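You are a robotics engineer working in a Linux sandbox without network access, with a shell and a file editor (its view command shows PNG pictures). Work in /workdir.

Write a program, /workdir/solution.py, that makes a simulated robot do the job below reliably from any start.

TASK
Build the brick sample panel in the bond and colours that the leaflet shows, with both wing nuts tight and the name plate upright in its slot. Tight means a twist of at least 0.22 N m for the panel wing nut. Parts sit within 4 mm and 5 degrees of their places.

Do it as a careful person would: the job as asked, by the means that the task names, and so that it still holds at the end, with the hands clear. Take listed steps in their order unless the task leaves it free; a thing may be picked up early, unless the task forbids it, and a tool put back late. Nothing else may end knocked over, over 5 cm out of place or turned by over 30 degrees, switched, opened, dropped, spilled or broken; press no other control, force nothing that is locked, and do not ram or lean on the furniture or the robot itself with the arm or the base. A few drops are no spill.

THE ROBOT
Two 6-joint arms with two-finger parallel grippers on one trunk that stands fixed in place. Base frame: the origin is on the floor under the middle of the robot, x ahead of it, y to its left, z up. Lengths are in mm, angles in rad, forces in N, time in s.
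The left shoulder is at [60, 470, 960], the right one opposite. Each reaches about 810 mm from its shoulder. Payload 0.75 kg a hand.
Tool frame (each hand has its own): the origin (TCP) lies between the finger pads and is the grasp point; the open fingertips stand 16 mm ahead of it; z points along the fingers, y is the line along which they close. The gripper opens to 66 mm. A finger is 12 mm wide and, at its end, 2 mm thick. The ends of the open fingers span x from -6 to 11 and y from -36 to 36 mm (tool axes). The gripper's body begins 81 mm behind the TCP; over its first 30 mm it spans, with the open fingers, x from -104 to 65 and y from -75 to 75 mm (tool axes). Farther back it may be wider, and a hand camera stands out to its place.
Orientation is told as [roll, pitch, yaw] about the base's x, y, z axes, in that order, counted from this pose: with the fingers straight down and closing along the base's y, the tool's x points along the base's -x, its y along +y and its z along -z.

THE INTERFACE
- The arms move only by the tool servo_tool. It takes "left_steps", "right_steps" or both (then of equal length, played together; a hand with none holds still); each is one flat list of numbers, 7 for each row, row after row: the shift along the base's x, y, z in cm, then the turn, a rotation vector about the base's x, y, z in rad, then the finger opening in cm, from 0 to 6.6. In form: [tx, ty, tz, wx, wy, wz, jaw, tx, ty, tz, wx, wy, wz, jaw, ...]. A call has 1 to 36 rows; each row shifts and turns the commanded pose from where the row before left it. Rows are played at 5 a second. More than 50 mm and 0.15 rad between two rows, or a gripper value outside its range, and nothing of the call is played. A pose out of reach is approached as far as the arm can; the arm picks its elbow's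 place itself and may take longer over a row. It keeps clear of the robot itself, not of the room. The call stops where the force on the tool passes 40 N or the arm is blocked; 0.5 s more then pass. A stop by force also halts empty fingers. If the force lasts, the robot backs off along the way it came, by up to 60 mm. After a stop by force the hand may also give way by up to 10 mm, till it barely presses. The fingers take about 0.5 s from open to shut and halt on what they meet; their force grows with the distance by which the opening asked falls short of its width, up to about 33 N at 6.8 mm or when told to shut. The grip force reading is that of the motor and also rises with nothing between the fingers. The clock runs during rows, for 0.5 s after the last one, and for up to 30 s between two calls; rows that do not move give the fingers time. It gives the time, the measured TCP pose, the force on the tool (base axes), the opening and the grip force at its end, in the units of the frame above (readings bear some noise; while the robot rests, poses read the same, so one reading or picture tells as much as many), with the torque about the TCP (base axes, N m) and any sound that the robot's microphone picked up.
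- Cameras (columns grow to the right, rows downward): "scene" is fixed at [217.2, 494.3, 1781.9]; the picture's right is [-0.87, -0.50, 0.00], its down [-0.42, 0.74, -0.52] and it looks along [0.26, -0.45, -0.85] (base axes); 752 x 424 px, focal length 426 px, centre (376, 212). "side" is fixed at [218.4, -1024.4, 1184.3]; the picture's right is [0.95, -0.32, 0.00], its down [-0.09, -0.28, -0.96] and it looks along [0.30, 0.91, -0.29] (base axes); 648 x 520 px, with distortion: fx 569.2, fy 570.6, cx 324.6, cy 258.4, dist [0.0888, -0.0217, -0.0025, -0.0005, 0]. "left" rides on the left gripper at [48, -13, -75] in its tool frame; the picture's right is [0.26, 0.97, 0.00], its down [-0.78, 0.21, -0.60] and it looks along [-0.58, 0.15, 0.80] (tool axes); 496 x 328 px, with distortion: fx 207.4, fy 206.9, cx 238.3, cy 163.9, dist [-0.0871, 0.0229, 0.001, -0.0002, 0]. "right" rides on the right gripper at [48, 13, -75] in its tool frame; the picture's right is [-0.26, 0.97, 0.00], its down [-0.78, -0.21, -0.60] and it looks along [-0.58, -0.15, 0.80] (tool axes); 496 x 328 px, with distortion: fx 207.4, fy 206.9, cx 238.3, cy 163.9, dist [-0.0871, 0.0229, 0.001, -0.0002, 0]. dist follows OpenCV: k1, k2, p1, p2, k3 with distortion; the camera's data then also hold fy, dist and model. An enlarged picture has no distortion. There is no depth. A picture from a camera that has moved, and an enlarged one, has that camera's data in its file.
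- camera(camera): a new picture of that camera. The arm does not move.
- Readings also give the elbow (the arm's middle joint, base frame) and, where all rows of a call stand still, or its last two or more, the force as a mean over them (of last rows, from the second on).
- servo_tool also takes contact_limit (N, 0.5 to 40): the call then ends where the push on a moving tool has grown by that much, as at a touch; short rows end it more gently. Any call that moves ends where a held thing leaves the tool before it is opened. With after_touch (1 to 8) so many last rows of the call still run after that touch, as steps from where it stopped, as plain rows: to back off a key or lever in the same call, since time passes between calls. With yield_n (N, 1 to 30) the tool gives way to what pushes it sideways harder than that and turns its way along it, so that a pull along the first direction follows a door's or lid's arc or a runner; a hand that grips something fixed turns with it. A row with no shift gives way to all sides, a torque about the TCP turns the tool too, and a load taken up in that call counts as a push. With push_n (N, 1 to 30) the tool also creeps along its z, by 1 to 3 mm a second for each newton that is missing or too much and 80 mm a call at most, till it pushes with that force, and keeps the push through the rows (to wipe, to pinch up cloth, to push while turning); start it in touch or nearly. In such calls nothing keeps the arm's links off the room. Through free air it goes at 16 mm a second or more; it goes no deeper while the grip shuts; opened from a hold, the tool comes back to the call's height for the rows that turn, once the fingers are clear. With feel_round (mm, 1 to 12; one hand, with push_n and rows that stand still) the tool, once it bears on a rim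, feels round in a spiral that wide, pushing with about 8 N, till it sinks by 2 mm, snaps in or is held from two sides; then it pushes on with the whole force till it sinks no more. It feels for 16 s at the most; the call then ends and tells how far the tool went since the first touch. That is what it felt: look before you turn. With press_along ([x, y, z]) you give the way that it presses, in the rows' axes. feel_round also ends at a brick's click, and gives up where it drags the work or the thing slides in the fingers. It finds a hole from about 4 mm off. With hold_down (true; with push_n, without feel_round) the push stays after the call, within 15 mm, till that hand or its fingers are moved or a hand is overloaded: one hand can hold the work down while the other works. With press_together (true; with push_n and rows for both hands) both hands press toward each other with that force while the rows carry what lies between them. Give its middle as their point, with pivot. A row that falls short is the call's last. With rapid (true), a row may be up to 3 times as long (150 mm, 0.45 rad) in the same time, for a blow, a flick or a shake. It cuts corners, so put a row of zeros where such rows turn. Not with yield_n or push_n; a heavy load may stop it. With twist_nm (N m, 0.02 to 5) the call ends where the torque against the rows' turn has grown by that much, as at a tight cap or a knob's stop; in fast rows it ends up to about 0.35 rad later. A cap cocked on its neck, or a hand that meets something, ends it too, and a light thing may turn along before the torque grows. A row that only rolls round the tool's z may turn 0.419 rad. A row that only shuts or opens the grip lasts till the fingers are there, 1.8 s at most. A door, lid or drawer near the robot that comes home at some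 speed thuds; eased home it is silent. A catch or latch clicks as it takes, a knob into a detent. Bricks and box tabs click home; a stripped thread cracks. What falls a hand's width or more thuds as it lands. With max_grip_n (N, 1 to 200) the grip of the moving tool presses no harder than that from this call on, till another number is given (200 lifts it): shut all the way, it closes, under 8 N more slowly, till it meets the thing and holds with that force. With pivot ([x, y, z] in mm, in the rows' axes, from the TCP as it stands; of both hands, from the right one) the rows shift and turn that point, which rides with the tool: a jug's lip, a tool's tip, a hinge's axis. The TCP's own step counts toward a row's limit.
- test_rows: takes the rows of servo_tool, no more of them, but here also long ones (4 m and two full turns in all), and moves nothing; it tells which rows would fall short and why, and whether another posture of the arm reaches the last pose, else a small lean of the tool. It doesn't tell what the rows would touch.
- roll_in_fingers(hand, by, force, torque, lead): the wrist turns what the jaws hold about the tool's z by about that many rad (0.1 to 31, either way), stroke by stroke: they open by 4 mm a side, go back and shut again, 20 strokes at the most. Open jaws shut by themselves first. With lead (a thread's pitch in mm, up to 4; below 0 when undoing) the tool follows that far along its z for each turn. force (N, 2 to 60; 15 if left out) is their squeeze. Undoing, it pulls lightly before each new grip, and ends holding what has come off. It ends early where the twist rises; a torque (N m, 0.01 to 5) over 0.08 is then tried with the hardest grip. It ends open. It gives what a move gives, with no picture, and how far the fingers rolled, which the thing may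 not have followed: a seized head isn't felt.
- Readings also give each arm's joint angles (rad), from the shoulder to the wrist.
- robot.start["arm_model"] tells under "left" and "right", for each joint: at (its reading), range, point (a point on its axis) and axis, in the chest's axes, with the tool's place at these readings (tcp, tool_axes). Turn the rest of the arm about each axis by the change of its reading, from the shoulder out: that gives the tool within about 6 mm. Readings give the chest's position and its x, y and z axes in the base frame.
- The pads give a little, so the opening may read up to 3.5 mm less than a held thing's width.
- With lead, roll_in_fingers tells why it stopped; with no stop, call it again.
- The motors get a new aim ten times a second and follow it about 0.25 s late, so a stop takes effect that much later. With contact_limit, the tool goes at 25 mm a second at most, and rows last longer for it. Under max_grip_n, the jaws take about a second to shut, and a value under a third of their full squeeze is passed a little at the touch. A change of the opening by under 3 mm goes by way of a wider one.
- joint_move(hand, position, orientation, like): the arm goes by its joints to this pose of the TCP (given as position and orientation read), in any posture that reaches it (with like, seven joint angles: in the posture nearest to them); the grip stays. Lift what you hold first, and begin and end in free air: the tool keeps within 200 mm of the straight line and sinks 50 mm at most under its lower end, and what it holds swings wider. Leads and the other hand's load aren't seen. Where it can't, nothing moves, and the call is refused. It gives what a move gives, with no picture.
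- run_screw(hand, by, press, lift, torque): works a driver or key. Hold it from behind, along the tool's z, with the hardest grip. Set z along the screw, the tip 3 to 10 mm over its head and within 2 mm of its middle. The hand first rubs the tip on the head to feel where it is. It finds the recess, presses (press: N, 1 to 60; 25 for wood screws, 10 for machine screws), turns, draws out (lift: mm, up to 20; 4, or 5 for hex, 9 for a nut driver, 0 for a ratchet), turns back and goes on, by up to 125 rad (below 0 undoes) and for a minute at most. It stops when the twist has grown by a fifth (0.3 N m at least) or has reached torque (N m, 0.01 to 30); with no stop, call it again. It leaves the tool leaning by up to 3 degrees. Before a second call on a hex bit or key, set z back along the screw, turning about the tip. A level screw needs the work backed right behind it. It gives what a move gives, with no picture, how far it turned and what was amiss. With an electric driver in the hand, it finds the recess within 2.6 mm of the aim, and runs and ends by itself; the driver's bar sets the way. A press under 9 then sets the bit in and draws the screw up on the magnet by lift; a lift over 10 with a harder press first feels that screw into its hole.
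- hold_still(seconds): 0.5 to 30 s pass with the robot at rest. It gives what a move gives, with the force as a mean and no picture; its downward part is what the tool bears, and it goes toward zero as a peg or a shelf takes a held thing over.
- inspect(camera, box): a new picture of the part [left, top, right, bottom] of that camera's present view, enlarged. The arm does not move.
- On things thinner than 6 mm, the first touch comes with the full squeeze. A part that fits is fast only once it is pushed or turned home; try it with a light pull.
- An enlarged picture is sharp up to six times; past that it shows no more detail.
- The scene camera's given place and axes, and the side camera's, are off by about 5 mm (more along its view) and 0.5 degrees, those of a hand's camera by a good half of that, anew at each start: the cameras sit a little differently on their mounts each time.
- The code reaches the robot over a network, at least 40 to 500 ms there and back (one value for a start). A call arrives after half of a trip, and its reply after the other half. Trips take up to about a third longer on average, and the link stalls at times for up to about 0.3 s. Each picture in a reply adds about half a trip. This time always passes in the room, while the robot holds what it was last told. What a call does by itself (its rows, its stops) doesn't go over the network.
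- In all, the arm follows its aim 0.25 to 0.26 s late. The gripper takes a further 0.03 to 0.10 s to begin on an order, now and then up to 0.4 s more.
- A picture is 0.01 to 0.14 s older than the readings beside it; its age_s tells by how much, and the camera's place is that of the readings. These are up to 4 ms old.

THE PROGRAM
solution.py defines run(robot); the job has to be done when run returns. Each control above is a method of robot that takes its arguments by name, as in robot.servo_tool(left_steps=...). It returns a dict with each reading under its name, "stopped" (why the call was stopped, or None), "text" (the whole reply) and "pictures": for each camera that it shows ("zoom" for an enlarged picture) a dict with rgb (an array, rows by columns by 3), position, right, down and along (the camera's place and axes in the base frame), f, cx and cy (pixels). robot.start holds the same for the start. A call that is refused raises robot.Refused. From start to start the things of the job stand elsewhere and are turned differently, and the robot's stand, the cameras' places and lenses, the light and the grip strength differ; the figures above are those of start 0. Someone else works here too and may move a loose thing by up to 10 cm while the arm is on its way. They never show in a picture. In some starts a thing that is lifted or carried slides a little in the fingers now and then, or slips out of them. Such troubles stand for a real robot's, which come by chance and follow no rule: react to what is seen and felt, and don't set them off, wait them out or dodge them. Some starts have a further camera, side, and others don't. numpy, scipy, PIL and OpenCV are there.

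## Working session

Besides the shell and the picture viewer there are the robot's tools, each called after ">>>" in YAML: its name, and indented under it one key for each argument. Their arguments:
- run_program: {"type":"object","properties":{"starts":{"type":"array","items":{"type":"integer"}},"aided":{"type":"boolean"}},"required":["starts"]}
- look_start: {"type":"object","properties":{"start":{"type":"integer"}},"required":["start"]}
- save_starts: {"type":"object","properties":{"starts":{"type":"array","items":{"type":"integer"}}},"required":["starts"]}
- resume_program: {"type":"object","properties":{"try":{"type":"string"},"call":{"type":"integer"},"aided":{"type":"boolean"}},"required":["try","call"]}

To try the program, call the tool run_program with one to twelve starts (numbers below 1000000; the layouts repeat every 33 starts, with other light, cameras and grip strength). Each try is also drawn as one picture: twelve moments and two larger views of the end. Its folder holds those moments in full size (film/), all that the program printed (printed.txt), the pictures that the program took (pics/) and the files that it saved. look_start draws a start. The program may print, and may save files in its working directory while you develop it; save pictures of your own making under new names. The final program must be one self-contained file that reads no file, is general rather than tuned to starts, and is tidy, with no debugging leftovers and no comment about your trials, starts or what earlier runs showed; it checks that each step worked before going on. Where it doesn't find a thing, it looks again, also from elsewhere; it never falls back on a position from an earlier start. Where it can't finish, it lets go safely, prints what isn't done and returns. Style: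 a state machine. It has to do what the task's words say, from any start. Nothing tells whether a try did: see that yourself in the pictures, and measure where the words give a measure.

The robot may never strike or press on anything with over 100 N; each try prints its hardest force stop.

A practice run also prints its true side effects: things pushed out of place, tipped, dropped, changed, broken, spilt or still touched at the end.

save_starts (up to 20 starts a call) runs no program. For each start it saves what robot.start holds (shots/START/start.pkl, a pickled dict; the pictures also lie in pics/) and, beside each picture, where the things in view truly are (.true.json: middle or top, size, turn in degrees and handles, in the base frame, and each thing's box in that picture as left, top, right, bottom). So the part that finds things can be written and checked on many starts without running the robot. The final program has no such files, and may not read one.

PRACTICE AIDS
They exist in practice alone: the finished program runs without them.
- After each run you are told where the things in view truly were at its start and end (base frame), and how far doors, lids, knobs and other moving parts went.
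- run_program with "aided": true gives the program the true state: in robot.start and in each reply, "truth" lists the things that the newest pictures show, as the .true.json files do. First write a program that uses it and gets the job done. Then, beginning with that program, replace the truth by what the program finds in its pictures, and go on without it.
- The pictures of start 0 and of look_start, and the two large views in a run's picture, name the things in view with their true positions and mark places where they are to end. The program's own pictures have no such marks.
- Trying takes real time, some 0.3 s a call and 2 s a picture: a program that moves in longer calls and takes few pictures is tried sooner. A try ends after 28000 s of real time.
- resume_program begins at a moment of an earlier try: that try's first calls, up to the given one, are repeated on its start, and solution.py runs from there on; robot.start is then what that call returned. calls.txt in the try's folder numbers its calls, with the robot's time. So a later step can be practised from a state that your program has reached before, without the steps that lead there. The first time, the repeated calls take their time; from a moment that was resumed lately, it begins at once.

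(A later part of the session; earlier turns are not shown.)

```bash
cd /workdir; ./lg " look |snap|located" | cut -c1-190
```

```text
/workdir/runs/049_start37
#4 7s RELOCATED 4 [31.5 31.9 35.9 31.4 38.3 31.2 32.8 31.3 32.2 30.6 34.8]
#4 7s confirm 0.63 grey
#6 11s pick DRAW right 30 25.0
#7 14s drawn right [365.4 -40.1 769.2] q [1.00 0.65 1.69 -0.38 0.41 0.72] F [1.4 0.0 -2.5] M [0.08 -0.06 0.13] gap 0.3 23.5
#10 16s RELOCATED 2 [54.2 55.3 58.1 6.7 -13.0 -13.0 -7.6]
#10 16s drawn rail est [375.5 -41.9 746.5] yaw 3.9 tilt 0.0 | true [375 -52 746] 4.0 0
#10 16s pick nut right [654.0 -494.0 740.0] z [0.0 0.4 -0.9] skew 0.0
#12 24s confirm 0.62 yellow
#12 24s seen nut est [654.0 -494.4 751.5] yaw -25.9 tilt 0.0 | true [654 -494 751] -26.0 0
#17 32s miss [1.1 0.7 -0.0]
#18 33s shut right [652.4 -502.7 758.6] q [-0.20 1.05 0.94 0.49 1.09 1.62] F [-6.6 0.5 1.9] M [0.00 0.02 0.01] gap 14.8 29.9
#22 41s to put nut est [415.9 -1.9 777.2] yaw 0.3 tilt 0.5 | true [416 -2 777] 0.0 0
#27 50s put nut est [415.2 0.6 751.5] yaw -0.2 tilt 0.0 | true [415 0 751] 0.0 0
#27 50s pick nut right [415.2 0.6 740.0] z [0.7 0.0 -0.7] skew 0.0
#29 55s confirm 0.68 yellow
#29 55s seen nut est [414.4 0.0 751.5] yaw -0.2 tilt 0.0 | true [415 0 751] 0.0 0
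#35 64s miss [0.9 -1.4 -0.1]
#36 66s shut right [410.8 -1.0 765.8] q [1.16 0.94 1.31 -1.09 0.86 1.93] F [-0.9 -2.5 1.3] M [-0.05 0.02 -0.09] gap 38.9 30.4
#37 68s swing 30.0
#41 76s nut [2.8 -0.7 21.5] 1.56 0.4
#41 76s  nut est [672.9 -268.8 1053.5] yaw 48.7 tilt 1.6 | true [672 -267 1055] 48.0 1
#46 82s nut [-0.0 0.1 3.9] 0.14 0.47
#46 82s  nut est [669.8 -268.2 1035.8] yaw 49.4 tilt 0.1 | true [669 -267 1037] 48.0 2
#50 87s nut [0.1 0.0 -6.1] 1.86 0.47
#50 87s  nut est [669.7 -268.6 1025.9] yaw 49.3 tilt 1.9 | true [669 -268 1027] 48.0 4
#51 92s turned right [666.1 -269.2 1037.2] q [0.46 0.57 1.02 -0.61 0.92 0.91] F [-5.4 -2.7 -1.8] M [0.05 -0.06 0.00] gap 38.9 30.2
#55 95s nut [0.4 -0.2 -8.9] 0.47 0.59
#55 95s  nut est [670.3 -268.6 1023.0] yaw -12.6 tilt 0.5 | true [670 -269 1025] -12.0 0
#60 109s height 5.2 lag 0.55 0.43
#60 109s  nut est [670.1 -268.5 1023.1] yaw -12.1 tilt 0.0 | true [670 -269 1025] -12.0 0
#62 114s start 44.6 59.63 [-0.1 -3.4 -2.2] [-1.0 4.0 -4.0]
#63 119s TEXT ['stopped in row 12 (right hand): the torque grew by the amount asked; the commanded pose is now the measured one']
#64 120s end at -12 stopped in row 12 (right hand): the torque grew by the amount asked; the commanded pose is now the measured one right [670.7 -267.8 1035.3] q [0.41 0.48 1.63 0.62 -0.57 -
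#66 122s height 4.97 lag -1.08 0.4
#66 122s  nut est [670.2 -268.5 1022.9] yaw -85.2 tilt 0.0 | true [670 -268 1024] -85.0 0
#66 122s start -12.34 -13.44 [0.6 -1.1 2.2] [1.0 -9.0 -7.0]
#67 126s end at -45 None right [672.8 -268.9 1039.5] q [0.58 0.70 1.22 1.45 -1.06 -1.19] F [-4.3 -3.8 2.3] M [-0.04 -0.07 0.14] gap 2.9 30.3
#68 130s start 44.88 45.21 [0.2 -1.1 -1.5] [-1.0 0.0 -7.0]
#69 135s end at -45 None right [672.5 -269.6 1035.0] q [0.58 0.70 1.22 1.45 -1.07 -1.20] F [-6.1 -3.2 -0.4] M [-0.14 0.02 0.16] gap 35.7 29.9
#70 139s start 44.71 44.97 [1.4 -1.3 -1.3] [4.0 2.0 -6.0]
#71 144s end at -45 None right [673.1 -270.3 1034.8] q [0.58 0.70 1.22 1.45 -1.06 -1.18] F [-0.4 -3.2 0.0] M [-0.05 -0.15 0.14] gap 2.9 30.1
#72 148s start 45.08 45.02 [0.1 -0.7 0.8] [-1.0 2.0 -6.0]
#73 153s end at -45 None right [672.1 -269.6 1035.8] q [0.59 0.70 1.22 1.46 -1.07 -1.20] F [-7.8 -5.2 0.4] M [-0.08 0.01 0.20] gap 36.2 29.9
#75 157s height 4.01 lag -0.45 0.42
#75 157s  nut est [670.4 -268.5 1021.9] yaw -27.4 tilt 0.0 | true [670 -269 1023] -28.0 0
#75 157s start 44.86 44.31 [-0.8 0.9 0.4] [3.0 2.0 -8.0]
#76 163s end at -45 None right [672.6 -269.1 1036.7] q [0.58 0.70 1.21 1.46 -1.07 -1.19] F [-5.1 -3.3 0.6] M [-0.07 -0.05 0.13] gap 3.0 30.1
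#77 167s start 44.82 44.88 [-0.9 -0.7 0.2] [5.0 3.0 -7.0]
#78 172s end at -45 None right [671.4 -268.8 1036.0] q [0.59 0.70 1.22 1.46 -1.06 -1.19] F [-7.0 -3.4 0.2] M [-0.11 0.00 0.15] gap 36.4 30.0
#79 176s start 45.09 45.07 [0.7 -0.2 -0.4] [3.0 2.0 -7.0]
#80 180s end at -45 None right [672.9 -269.6 1035.4] q [0.58 0.70 1.22 1.46 -1.06 -1.19] F [-4.1 -3.3 1.1] M [0.00 -0.09 0.15] gap 2.9 30.2
#81 185s start 44.93 45.12 [0.3 0.6 -0.1] [4.0 0.0 -8.0]
#82 190s end at -45 None right [672.3 -268.9 1034.6] q [0.58 0.70 1.22 1.46 -1.06 -1.19] F [-4.0 -3.7 -0.4] M [-0.02 -0.03 0.17] gap 35.8 30.2
#84 194s height 2.72 lag -0.89 0.44
#84 194s  nut est [670.5 -268.5 1020.6] yaw -27.6 tilt 0.0 | true [670 -269 1022] -28.0 0
#84 194s start 45.05 44.15 [-0.7 -0.4 -1.0] [-2.0 2.0 -6.0]
#85 199s end at -45 None right [672.1 -269.4 1034.0] q [0.59 0.71 1.21 1.46 -1.07 -1.19] F [-5.4 -3.5 0.7] M [-0.02 0.08 0.21] gap 2.9 30.5
#86 203s start 44.69 44.64 [-0.0 0.6 1.4] [2.0 0.0 -7.0]
#87 208s end at -45 None right [672.8 -270.1 1035.6] q [0.58 0.70 1.22 1.45 -1.06 -1.19] F [-1.7 -2.7 0.8] M [-0.17 -0.07 0.13] gap 35.4 29.9
#88 212s start 44.89 44.97 [0.3 0.4 0.0] [4.0 3.0 -6.0]
#89 218s end at -45 None right [673.1 -270.4 1033.4] q [0.58 0.71 1.21 1.46 -1.07 -1.19] F [-5.8 -3.6 -0.4] M [0.04 -0.04 0.17] gap 2.6 29.8
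#91 222s height 1.0 lag -0.88 0.36
#91 222s  nut est [670.5 -268.5 1018.9] yaw 62.1 tilt 0.1 | true [670 -268 1021] 63.0 0
#91 222s start 44.75 43.83 [-0.7 1.2 -0.1] [1.0 2.0 -5.0]
#92 228s end at -45 None right [672.0 -268.9 1034.1] q [0.58 0.71 1.22 1.45 -1.07 -1.18] F [-4.0 -3.2 0.6] M [-0.07 -0.03 0.16] gap 35.7 30.5
#94 232s height 1.4 lag -1.94 0.4
#94 232s  nut est [670.5 -268.5 1019.3] yaw -28.8 tilt 0.0 | true [670 -269 1021] -29.0 0
#94 232s start 44.77 42.94 [0.6 -1.7 -0.7] [6.0 2.0 -5.0]
#95 239s end at -45 None right [671.9 -269.4 1032.0] q [0.59 0.71 1.21 1.46 -1.07 -1.19] F [-11.9 -5.8 -0.8] M [-0.07 0.00 0.18] gap 2.8 29.7
#97 243s height 0.93 lag -0.49 0.34
#97 243s  nut est [670.5 -268.5 1018.8] yaw -117.7 tilt 0.1 | true [670 -268 1021] 63.0 0
#97 243s start 44.67 44.04 [0.7 -0.0 0.5] [3.0 1.0 -7.0]
#98 248s end at -45 None right [673.5 -271.1 1034.6] q [0.58 0.71 1.21 1.45 -1.06 -1.19] F [-0.7 -2.5 0.9] M [-0.13 -0.05 0.13] gap 35.7 30.2
#100 252s height 1.15 lag -1.01 0.48
#100 252s  nut est [670.5 -268.5 1019.1] yaw 152.1 tilt 0.0 | true [670 -269 1020] -28.0 0
#100 252s start 44.98 43.84 [-0.2 -0.8 -0.5] [1.0 0.0 -3.0]
#101 257s end at -45 None right [672.6 -270.4 1034.4] q [0.58 0.70 1.22 1.45 -1.06 -1.18] F [-2.9 -2.9 1.0] M [-0.03 -0.07 0.11] gap 2.9 30.3
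#103 261s height 0.39 lag -0.9 0.33
#103 261s  nut est [670.5 -268.5 1018.3] yaw 62.4 tilt 0.1 | true [670 -269 1020] 64.0 0
#103 261s start 44.89 44.12 [-0.2 0.5 0.1] [1.0 2.0 -9.0]
#104 266s end at -45 None right [673.1 -270.3 1034.9] q [0.58 0.71 1.21 1.46 -1.06 -1.19] F [-3.8 -3.8 -0.1] M [-0.14 -0.06 0.15] gap 35.6 30.5
#106 270s height 0.52 lag 0.38 0.47
#106 270s  nut est [670.6 -268.5 1018.5] yaw -26.4 tilt 0.0 | true [670 -269 1020] -27.0 0
#106 270s start 44.81 45.29 [0.1 -0.3 -0.2] [1.0 1.0 -10.0]
#107 275s end at -45 None right [672.9 -271.3 1033.3] q [0.58 0.71 1.21 1.46 -1.07 -1.19] F [-4.4 -4.4 0.6] M [-0.08 -0.14 0.14] gap 3.1 30.1
#109 279s height -0.09 lag -0.75 0.35
#109 279s  nut est [670.6 -268.5 1017.8] yaw -117.9 tilt 0.1 | true [670 -269 1019] 63.0 0
#109 279s start 44.61 43.84 [-0.5 0.1 0.8] [4.0 2.0 -7.0]
#110 285s end at -45 None right [672.9 -270.7 1034.6] q [0.58 0.71 1.21 1.46 -1.07 -1.20] F [-4.5 -3.2 1.5] M [-0.18 0.14 0.16] gap 35.6 30.0
#112 289s height -0.31 lag 0.65 0.46
#112 289s  nut est [670.7 -268.5 1017.6] yaw 153.7 tilt 0.0 | true [670 -269 1019] -27.0 0
#112 289s start 44.81 45.41 [-0.4 -0.3 -1.2] [3.0 -1.0 -14.0]
#113 295s end at -45 None right [672.8 -271.0 1033.8] q [0.58 0.71 1.21 1.46 -1.07 -1.18] F [-5.0 -3.5 0.0] M [-0.06 -0.07 0.13] gap 3.1 29.6
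#115 299s height -0.27 lag -0.79 0.35
#115 299s  nut est [670.6 -268.5 1017.6] yaw 62.2 tilt 0.1 | true [670 -269 1019] 64.0 0
#115 299s start 44.64 43.94 [0.1 -0.4 0.3] [4.0 1.0 -5.0]
#116 304s end at -45 None right [673.4 -272.3 1034.8] q [0.58 0.71 1.21 1.45 -1.06 -1.19] F [-4.5 -3.2 1.9] M [-0.10 0.12 0.14] gap 35.6 29.7
#118 308s height -0.27 lag 0.48 0.48
#118 308s  nut est [670.7 -268.5 1017.7] yaw -26.5 tilt 0.0 | true [670 -269 1018] -27.0 0
#118 308s start 44.6 45.2 [-0.5 -0.2 -0.9] [0.0 0.0 -7.0]
#119 314s end at -46 None right [673.2 -271.5 1034.0] q [0.58 0.71 1.20 1.46 -1.07 -1.19] F [-5.8 -4.1 0.4] M [-0.08 0.00 0.16] gap 2.8 30.0
#121 318s height -0.91 lag -0.58 0.37
#121 318s  nut est [670.6 -268.4 1017.0] yaw -117.9 tilt 0.0 | true [670 -269 1018] 63.0 0
#121 318s start 44.61 43.81 [0.7 -1.4 1.2] [3.0 2.0 -5.0]
#122 323s end at -45 None right [673.5 -271.5 1035.1] q [0.58 0.71 1.21 1.46 -1.07 -1.20] F [-2.3 -4.2 1.3] M [-0.09 0.08 0.19] gap 35.7 29.5
#124 327s height -0.09 lag -2.27 0.5
#124 327s  nut est [670.7 -268.4 1017.8] yaw 150.7 tilt 0.0 | true [670 -269 1018] -30.0 0
#124 327s start 44.68 42.45 [-0.9 1.3 0.2] [-2.0 -3.0 -7.0]
#125 332s end at -45 None right [674.2 -272.6 1034.1] q [0.58 0.71 1.20 1.46 -1.06 -1.20] F [-4.2 -4.4 0.0] M [-0.06 -0.07 0.15] gap 2.7 30.2
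#127 336s height -1.05 lag -1.4 0.36
#127 336s  nut est [670.7 -268.5 1016.9] yaw 61.4 tilt 0.0 | true [670 -269 1018] 63.0 0
#127 336s start 44.38 43.11 [-0.1 -1.0 0.4] [3.0 1.0 -5.0]
#128 342s end at -45 None right [675.6 -273.8 1034.3] q [0.58 0.71 1.21 1.45 -1.06 -1.19] F [3.5 -2.1 1.0] M [-0.07 -0.05 0.32] gap 34.5 25.7
#130 346s RELOCATED 1 [1.9 6.5 0.0 0.1 -1.3 -1.5 -1.6 -2.2 -1.6 -0.5 -0.1 1.1]
#130 346s height -0.95 lag 15.48 0.46
#130 346s  nut est [670.8 -268.5 1017.0] yaw -11.4 tilt 0.0 | true [670 -269 1017] -12.0 0
#130 346s start 45.05 60.33 [0.7 -0.5 0.4] [3.0 -2.0 -7.0]
#131 352s end at -45 None right [674.8 -272.6 1035.1] q [0.58 0.71 1.21 1.45 -1.05 -1.19] F [3.3 -2.4 1.8] M [-0.06 -0.06 0.39] gap 34.2 29.9
#133 356s RELOCATED 7 [-3.0 -2.2 -1.5 -2.0 -1.1 -0.1 0.5 5.5 -0.6 -1.3 -2.7 -1.7]
#133 356s height -0.89 lag -74.84 0.47
#133 356s  nut est [670.9 -268.5 1017.0] yaw -11.4 tilt 0.0 | true [670 -269 1017] -12.0 0
#133 356s start 45.09 60.34 [-0.5 -0.2 -0.1] [1.0 2.0 -10.0]
#134 361s end at 17 None right [671.7 -265.1 1034.1] q [0.19 0.51 1.58 -0.77 -0.61 0.65] F [10.9 1.5 -2.4] M [-0.08 -0.18 1.28] gap 25.0 29.9
#136 363s RELOCATED 3 [0.3 1.2 -0.2 3.2 0.9 -0.0 -0.5 -1.0 -1.0 -1.0 -0.6 -0.3]
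#136 363s height -1.43 lag 44.32 0.35
#136 363s  nut est [670.9 -268.5 1016.4] yaw -10.4 tilt 0.0 | true [670 -269 1017] -12.0 0
```

```bash
cd /workdir && wc -l src/*.py && cat src/00_head.py src/10_geometry.py src/20_shapes.py
```

```text
    20 src/00_head.py
    70 src/10_geometry.py
   147 src/20_shapes.py
   138 src/30_vision.py
    53 src/35_search.py
   133 src/40_world.py
   241 src/50_hand.py
    50 src/60_moves.py
    83 src/62_survey.py
   146 src/65_handling.py
    32 src/68_step.py
   114 src/70_slips.py
    74 src/72_rails.py
    70 src/74_plate.py
    95 src/76_nuts.py
    81 src/80_job.py
  1547 total
"""Builds the brick sample panel: four courses of slips between joint rails, the name plate and two wing nuts.

One Kalman filter holds the errors of both arms, of the cameras and of every part's pose; each picture is matched
against the edges of simple solid models and corrects all of them at once. The job itself is a state machine.
Lengths are in mm and angles in rad. Poses are 4 x 4 matrices. A part's frame has y along its length and z up,
with the origin in the middle of its underside.
"""
import collections
import functools
import itertools
import math

import cv2
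import numpy as np
from scipy.ndimage import gaussian_filter1d
from scipy.optimize import differential_evolution
from scipy.sparse.csgraph import dijkstra
from scipy.spatial import ConvexHull
from scipy.spatial.distance import cdist
from scipy.spatial.transform import Rotation
# Geometry and the arms' kinematics
DEG=np.pi/180
EX,EY,EZ=np.eye(3)
SIDE={'left':1,'right':-1}
DOWN=np.diag([-1.,1.,-1.])
FLANGE=np.array([[0.,0.,1.],[0.,1.,0.],[-1.,0.,0.]])
UPPER_ARM,UPPER_ARM_SKEW,FOREARM,WRIST_TO_TCP=np.hypot(60,300),np.arctan2(60,300),300.,200.
JOINT_LOW={1:np.array([-3.,-1.75,0.5,-2.95,0.17,-2.95]),-1:np.array([-3.,-1.75,0.5,-2.95,-1.75,-2.95])}
JOINT_HIGH={1:np.array([3.,1.19,3.,2.95,2.1,2.95]),-1:np.array([3.,1.19,3.,2.95,-0.17,2.95])}

def rx(a):
    c,s=math.cos(a),math.sin(a); return np.array([[1.,0,0],[0,c,-s],[0,s,c]])
def ry(a):
    c,s=math.cos(a),math.sin(a); return np.array([[c,0,s],[0,1,0],[-s,0,c]])
def rz(a):
    c,s=math.cos(a),math.sin(a); return np.array([[c,-s,0],[s,c,0],[0,0,1]])
def rotation(vector): return cv2.Rodrigues(np.array(vector,float))[0]
def rotation_vector(R): return Rotation.from_matrix(R).as_rotvec()
def norm(v,axis=-1): return np.linalg.norm(v,axis=axis)
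def unit(v): return np.asarray(v,float)/(norm(v)[...,None]+1e-12)
def wrap(angle,period=2*np.pi): return (angle+period/2)%period-period/2
def frame(R=np.eye(3),p=(0,0,0)):
    T=np.eye(4); T[:3,:3]=R; T[:3,3]=p; return T
def place(x,y,z,yaw=0.): return frame(rz(yaw),(x,y,z))
def inverse(T): return frame(T[:3,:3].T,-T[:3,:3].T@T[:3,3])
def apply(T,points): return np.asarray(points,float)@T[:3,:3].T+T[:3,3]
def shifted(T,shift): return frame(T[:3,:3],T[:3,3]+shift)
def turned(T,R,centre): return frame(R@T[:3,:3],R@(T[:3,3]-centre)+centre)
def yaw_of(T): return np.arctan2(-T[0,1],T[1,1])
def tilt_of(T): return np.arccos(np.clip(T[2,2],-1,1))
def axes(z,y):
    """The rotation with this z axis and with its y axis nearest to y."""
    z=unit(z); y=unit(y-z*np.dot(y,z)); return np.column_stack([np.cross(y,z),y,z])
def difference(A,B):
    """The shift and the turn that lead from pose A to pose B, in base axes."""
    return np.r_[B[:3,3]-A[:3,3],rotation_vector(B[:3,:3]@A[:3,:3].T)]
def between(A,B,step,turn):
    """Even steps from pose A to pose B."""
    d=difference(A,B); count=int(max(1,np.ceil(norm(d[:3])/step),np.ceil(norm(d[3:])/turn)))
    return [frame(rotation(d[3:]*t)@A[:3,:3],A[:3,3]+d[:3]*t) for t in np.arange(1,count+1)/count]
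def adjoint(T):
    """Maps a small shift and turn in T's own axes to a twist about the base's origin."""
    R=T[:3,:3]; return np.block([[R,np.cross(T[:3,3],R.T).T],[np.zeros((3,3)),R]])
def shoulder(side): return np.array([60.,470.*side,960.])
def chain(side,q):
    """The tool's pose, the joints' axes and a point on each axis."""
    waist=rz(-side*q[0]); upper=waist@ry(q[1]); fore=upper@ry(q[2]-np.pi/2); rolled=fore@rx(-side*q[3]); bent=rolled@ry(q[4])
    root=shoulder(side); elbow=root+60*upper[:,0]+300*upper[:,2]; wrist=elbow+FOREARM*fore[:,0]
    tool=frame(bent@rx(-side*q[5])@FLANGE,wrist+WRIST_TO_TCP*bent[:,0])
    return tool,np.array([-side*EZ,waist[:,1],waist[:,1],-side*fore[:,0],rolled[:,1],-side*bent[:,0]]),np.array([root,root,elbow,wrist,wrist,wrist])
def joint_angles(side,T,wrist):
    """The joint angles that give a tool pose with the elbow up and the wrist bent down (1) or up (-1); nan beyond reach."""
    w=T[:3,3]-WRIST_TO_TCP*T[:3,2]-shoulder(side); d=norm(w)
    if not 50<d<UPPER_ARM+FOREARM: return np.full(6,np.nan)
    azimuth,elevation=np.arctan2(w[1],w[0]),np.arctan2(w[2],np.hypot(w[0],w[1]))
    lift=np.pi/2-elevation-np.arccos((UPPER_ARM**2+d*d-FOREARM**2)/(2*UPPER_ARM*d))-UPPER_ARM_SKEW
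    bend=np.pi-np.arccos((UPPER_ARM**2+FOREARM**2-d*d)/(2*UPPER_ARM*FOREARM))+UPPER_ARM_SKEW
    M=(rz(azimuth)@ry(lift+bend-np.pi/2)).T@T[:3,:3]@FLANGE.T
    return np.array([-side*azimuth,lift,bend,-side*np.arctan2(wrist*M[1,0],-wrist*M[2,0]),wrist*np.arccos(np.clip(M[0,0],-1,1)),-side*np.arctan2(wrist*M[0,1],wrist*M[0,2])])
def gravity(side,q,load):
    """The torque in N m that the arm's weight and a load in kg put on each joint."""
    T,directions,points=chain(side,q); torque=np.zeros(6)
    for mass,at,count in ((0.8,(points[0]+2*points[2])/3,2),(0.75,(points[2]+points[3])/2,3),(0.85,apply(T,[8,0,-105]),6),(load,T[:3,3],6)):
        arm=at-points[:count]
        torque[:count]+=9.81e-3*mass*(arm[:,0]*directions[:count,1]-arm[:,1]*directions[:count,0])
    return torque
def camera_mount(side):
    """A hand camera's nominal pose in the tool frame."""
    along=unit([-0.577,0.153*side,0.802])
    return frame(axes(along,np.cross(along,[0.256*side,0.9666,0])),[48.3,-12.8*side,-74.7])
# The job and solid models of its parts and of the gripper
COURSES=(('full brown','full brown'),('half red','full buff','half red'),('full brown','full brown'),('half buff','full red','half buff'))
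TABLE_Z=740.
FULL,HALF,SLIP_HEIGHT,SLIP_THICK=203.,101.5,57.,20.
RAIL_LENGTH,RAIL_WIDTH,WEB,LIP=444.6,27.,6.,3.5
ROD_Y,ROD_TOP,CHANNEL_FLOOR,FOOT_THICK=208.4,280.,14.,5.5
SLOT_X,SLOT_TOP,SLOT_WIDTH,SLOT_LENGTH,BLOCK_WIDTH,BLOCK_LENGTH=-48.,18.,5.5,102.,15.5,112.
PLATE_LENGTH,PLATE_HEIGHT,PLATE_THICK,HOLDER_FLOOR,HOLDER_TOP=100.,46.,4.,5.,17.
HUB_RADIUS,HUB_HEIGHT,NUT_HEIGHT,WING_THICK=8.1,11.5,23.,3.9
TIP_Z,TIP_X0,TIP_X1,ROOT_X0,ROOT_X1,TIP_THICK,ROOT_THICK=16.,-1.8,9.,-8.,15.,1.,18.
COLOURS=dict(table=(185,160,120),steel=(150,150,150),dark=(70,70,74),brown=(120,87,63),red=(190,77,49),buff=(195,163,112),mortar=(150,150,148),brass=(190,150,40),yellow=(200,170,35),wood=(170,140,100),hole=(35,33,32),paper=(185,185,172),black=(30,30,32),unknown=(128,128,128))
PAINT={name:number for number,name in enumerate(COLOURS)}
LOG_COLOURS=np.log(np.array(list(COLOURS.values()),float)+10)
MOST_PLANES=10

class Shape:
    """Convex solids that hide and block things, the edges that pictures are matched on, and balls that fill it."""
    def __init__(self): self.planes=[]; self.paints=[]; self.corners=[]; self.edges=[]; self.balls=[]
    def hull(self,corners,paint):
        planes=np.unique(ConvexHull(corners).equations.round(3),axis=0)
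        self.planes.append(np.vstack([planes,np.tile(planes[:1],(MOST_PLANES-len(planes),1))]))
        self.paints.append(PAINT[paint]); self.corners+=list(corners)
        return self
    def edge(self,start,end,face1,face2,radius=0.,weight=1.,sides=(-1,-1)):
        """An edge between two faces, rounded with a radius. With equal faces it is the outline of a round bar."""
        self.edges.append(np.r_[start,end,unit(face1),unit(face2),radius,weight,sides]); return self
    def box(self,low,high,paint,radius=0.,weights=(1,1,1),skip=()):
        """A box; weights are for its edges along x, y and z, and skip names faces (axis, 0 or 1) without edges."""
        self.hull(list(itertools.product(*zip(low,high))),paint)
        inner=np.array([low,high],float)+[[radius],[-radius]]
        for axis,i,j in itertools.product(range(3),(0,1),(0,1)):
            u,v=(axis+1)%3,(axis+2)%3
            if weights[axis] and (u,i) not in skip and (v,j) not in skip:
                ends=inner.copy(); ends[:,u],ends[:,v]=inner[i,u],inner[j,v]
                self.edge(*ends,np.eye(3)[u]*(2*i-1),np.eye(3)[v]*(2*j-1),radius,weights[axis])
        return self
    def block(self,low,high,paint): return self.box(low,high,paint,weights=(0,0,0))
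    def post(self,x,y,bottom,top,radius,paint):
        self.hull([[x+radius*np.cos(a),y+radius*np.sin(a),z] for a in np.arange(8)*np.pi/4 for z in (bottom,top)],paint)
        return self.edge([x,y,bottom],[x,y,top],EZ,EZ,radius).edge([x,y,top],[x,y,bottom],EZ,EZ,radius)
    def marking(self,corners,inner,outer,weight=1.):
        """An anticlockwise outline on a face that looks up."""
        for start,end in zip(corners,np.roll(corners,-1,0)):
            self.edge(start,end,EZ+[0,1e-3,0],EZ,0,weight,(PAINT[inner],PAINT[outer]))
        return self
    def rim(self,centre,radius,up,weight=1.):
        """The edge at one end of an upright cylinder."""
        corners=circle(centre,radius,10)
        for start,end in zip(corners,np.roll(corners,-1,0)): self.edge(start,end,up*EZ,(start+end)/2-centre,0,weight)
        return self
    def fill(self,low,high,radius):
        rows=[np.linspace(a+radius,b-radius,int(np.ceil((b-a-2*radius)/(1.3*radius)))+1) if b-a>2*radius else [(a+b)/2] for a,b in zip(low,high)]
        self.balls+=[[*centre,radius] for centre in itertools.product(*rows)]; return self
    def done(self):
        self.planes,self.paints,self.edges=np.array(self.planes,np.float32),np.array(self.paints),np.array(self.edges).reshape(-1,16)
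        self.low,self.high,self.balls=np.min(self.corners,0),np.max(self.corners,0),np.array(self.balls).reshape(-1,4)
        self.middle=(self.low+self.high)/2
        self.bounds=np.array(Shape().block(self.low,self.high,'unknown').planes) if len(self.balls) else self.planes
        return self

def circle(centre,radius,count=8):
    """A polygon whose sides' middles lie about on the circle."""
    a=np.arange(count)*2*np.pi/count
    return np.array(centre)+radius/np.cos(0.85*np.pi/count)*np.column_stack([np.cos(a),np.sin(a),0*a])
def slip_shape(colour,length):
    end=length/2; shape=Shape().box([-10,4.5-end,0],[10,end-4.5,SLIP_HEIGHT],colour,1.2,(0.7,1,0.7))
    shape.box([-8.8,-end,1],[8.8,5-end,SLIP_HEIGHT-1],'mortar',1.5,(0.5,0,0.5),[(1,1)])
    shape.box([-8.8,end-5,1],[8.8,end,SLIP_HEIGHT-1],'mortar',1.5,(0.5,0,0.5),[(1,0)])
    return shape.fill([-10,-end,0],[10,end,SLIP_HEIGHT],10)
def add_channel(shape,bottom,top,lips_below):
    """A rail's web with its lips."""
    end,side=RAIL_LENGTH/2,RAIL_WIDTH/2; shape.block([-side,-end,bottom],[side,end,top],'steel')
    for k in (-1,1):
        for z,up,lip in ((top,1,LIP),(bottom,-1,LIP*lips_below)):
            if lip: shape.hull([[k*x,y,z+up*h] for x,h in ((11,0),(side,0),(side,lip),(side-1,lip),(11,2)) for y in (-end,end)],'steel')
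            shape.edge([k*side,-end,z+up*lip],[k*side,end,z+up*lip],k*EX,up*EZ)
            shape.edge([-side,k*end,z],[side,k*end,z],k*EY,up*EZ)
        for j in (-1,1): shape.edge([j*side,k*end,bottom-LIP*lips_below],[j*side,k*end,top+LIP],j*EX,k*EY)
    return shape
def rail_shape():
    shape=add_channel(Shape(),LIP,LIP+WEB,True)
    for k in (-1,1): shape.marking(circle([0,k*ROD_Y,LIP+WEB],4.5),'hole','steel',1.5)
    return shape.fill([-RAIL_WIDTH/2,-RAIL_LENGTH/2,0],[RAIL_WIDTH/2,RAIL_LENGTH/2,WEB+2*LIP],9)
def add_pocket(shape,x,bottom,top,paint,weight):
    """A block with a slot for the name plate."""
    shape.box([x-BLOCK_WIDTH/2,-BLOCK_LENGTH/2,bottom],[x+BLOCK_WIDTH/2,BLOCK_LENGTH/2,top],paint,0,(weight,)*3)
    return shape.marking(np.array([[-1,-1,0],[1,-1,0],[1,1,0],[-1,1,0]])*[SLOT_WIDTH/2,SLOT_LENGTH/2,0]+[x,0,top],'hole',paint,2*weight*(paint=='dark'))
def base_shape():
    shape=Shape().box([-60.5,-239.5,0],[29,239.5,FOOT_THICK],'dark',0,(1,1,0),[(2,0)])
    add_channel(shape,FOOT_THICK,CHANNEL_FLOOR,False); add_pocket(shape,SLOT_X,FOOT_THICK,SLOT_TOP,'dark',0.4)
    for k in (-1,1):
        shape.post(0,k*ROD_Y,CHANNEL_FLOOR,ROD_TOP,4,'steel').marking(circle([-40.5,k*220,7],5),'steel','dark',0.6)
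        shape.rim(np.array([0,k*ROD_Y,ROD_TOP]),3,1,0.5)
    return shape
def table_shape():
    """The table's top, in the frame of the panel's base."""
    return Shape().block([-325,-550,-25],[225,550,0],'table')
def leaflet_shape():
    """The leaflet's stand, with the origin in the middle of the board's lower edge."""
    half,lean,high,deep=211,114,281.5,156.5
    board=np.array([[0,half,0],[0,-half,0],[lean,-half,high],[lean,half,high]],float); front=[-high,0,lean]
    shape=Shape().hull(np.vstack([board,board+3*EX]),'paper').box([0,-half,0],[deep,half,2],'paper',0,(0.5,0.5,0),[(2,0),(0,0)])
    for start,end,side in zip(board,np.roll(board,-1,0),(-EZ,-EY,board[2]-board[1],EY)):
        shape.edge(start,end,front,side).edge(start+3*EX,end+3*EX,-np.array(front),side,0,0.2)
    return shape
def plate_shape(bottom=0):
    low,high=[-PLATE_THICK/2,-PLATE_LENGTH/2,bottom],[PLATE_THICK/2,PLATE_LENGTH/2,bottom+PLATE_HEIGHT]
    return Shape().box(low,high,'yellow',0.4,(0.5,1,1)).fill(low,high,5)
def nut_shape():
    shape=Shape().post(0,0,0,HUB_HEIGHT,HUB_RADIUS,'brass').rim(HUB_HEIGHT*EZ,HUB_RADIUS,1).rim(0*EZ,HUB_RADIUS,-1)
    shape.marking(circle(HUB_HEIGHT*EZ,4.4),'unknown','brass',0.7)
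    outline=np.array([[0,7.8,4.6],[0,20,13.7],[0,20,20],[0,17,NUT_HEIGHT],[0,11,NUT_HEIGHT],[0,6.3,12]])
    for wing in (outline,outline@rz(np.pi)):
        shape.hull(np.vstack([wing+WING_THICK/2*EX,wing-WING_THICK/2*EX]),'brass')
        for start,end,k in ((a,b,k) for a,b in zip(wing,wing[1:]) for k in (-1,1)):
            outward=np.cross(end-start,EX)*np.sign(wing[0,1])
            shape.edge(start+k*WING_THICK/2*EX,end+k*WING_THICK/2*EX,k*EX,outward)
    return shape.fill([-8,-20,0],[8,20,NUT_HEIGHT],8)
def finger_shape(k):
    """The finger on the tool's side k, with its pad at y = 0."""
    def section(z,x0,x1,thick): return [[x0,0,z],[x1,0,z],[x1,k*thick,z],[x0,k*thick,z]]
    tip,root=section(TIP_Z,TIP_X0,TIP_X1,TIP_THICK),section(-20,ROOT_X0,ROOT_X1,ROOT_THICK)
    middle,knuckle=section(-36,-12,20,27),section(-50,-14,22,48)
    shape=Shape().hull(tip+root,'black').hull(root+middle,'black').hull(middle+knuckle,'black').hull(knuckle+section(-75,-14,22,48),'black')
    faces=np.array([[-1,0,0.15],[0,-k,0],[1,0,0.15],[0,k,0.48]])
    for i in range(4): shape.edge(tip[i],root[i],faces[i],faces[(i+1)%4])
    shape.edge(tip[0],tip[1],faces[1],EZ,0,2).edge(tip[2],tip[3],faces[3],EZ,0,2)
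    for z,radius in ((14,2),(9,3),(2,4.5),(-7,6.5),(-18,9),(-32,13)):
        shape.balls+=[[3.5+x*max(0,9-0.22*z-radius),k*radius,z,radius] for x in (-1,1)]
    return shape.fill([-12,min(0,k*46),-70],[20,max(0,k*46),-38],15)
def gripper_shape():
    shape=Shape()
    for low,high,radius in (([-24,-76,-102],[28,76,-74],13),([-31,-56,-102],[30,56,-74],14),([-39,-38,-102],[33,38,-74],14),
            ([-104,-24,-140],[-45,24,-90],16),([-45,-32,-160],[28,32,-102],22),([-25,-30,-225],[25,30,-160],27)):
        shape.block(low,high,'black').fill(low,high,radius)
    return shape.fill([38,-22,-98],[70,22,-68],14)

@functools.lru_cache(None)
def shape_of(kind):
    """The model of a kind of thing; a slip's kind is its size and colour, as in 'full red'."""
    size,_,colour=kind.partition(' ')
    if size in ('full','half'): return slip_shape(colour,FULL if size=='full' else HALF).done()
    makers={'rail':rail_shape,'base':base_shape,'table':table_shape,'leaflet':leaflet_shape,'plate':plate_shape,'nut':nut_shape,'gripper':gripper_shape,
        'holder':lambda:add_pocket(Shape(),0,0,HOLDER_TOP,'wood',0.7),'plate in holder':lambda:add_pocket(plate_shape(HOLDER_FLOOR),0,0,HOLDER_TOP,'wood',0.7),
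        'finger -':lambda:finger_shape(-1),'finger +':lambda:finger_shape(1),
        'platform':lambda:Shape().block([-300,-700,800],[170,700,900],'black'),'limb':lambda:Shape().block([-32,-32,-20],[32,32,320],'black')}
    return makers[kind]().done()
```

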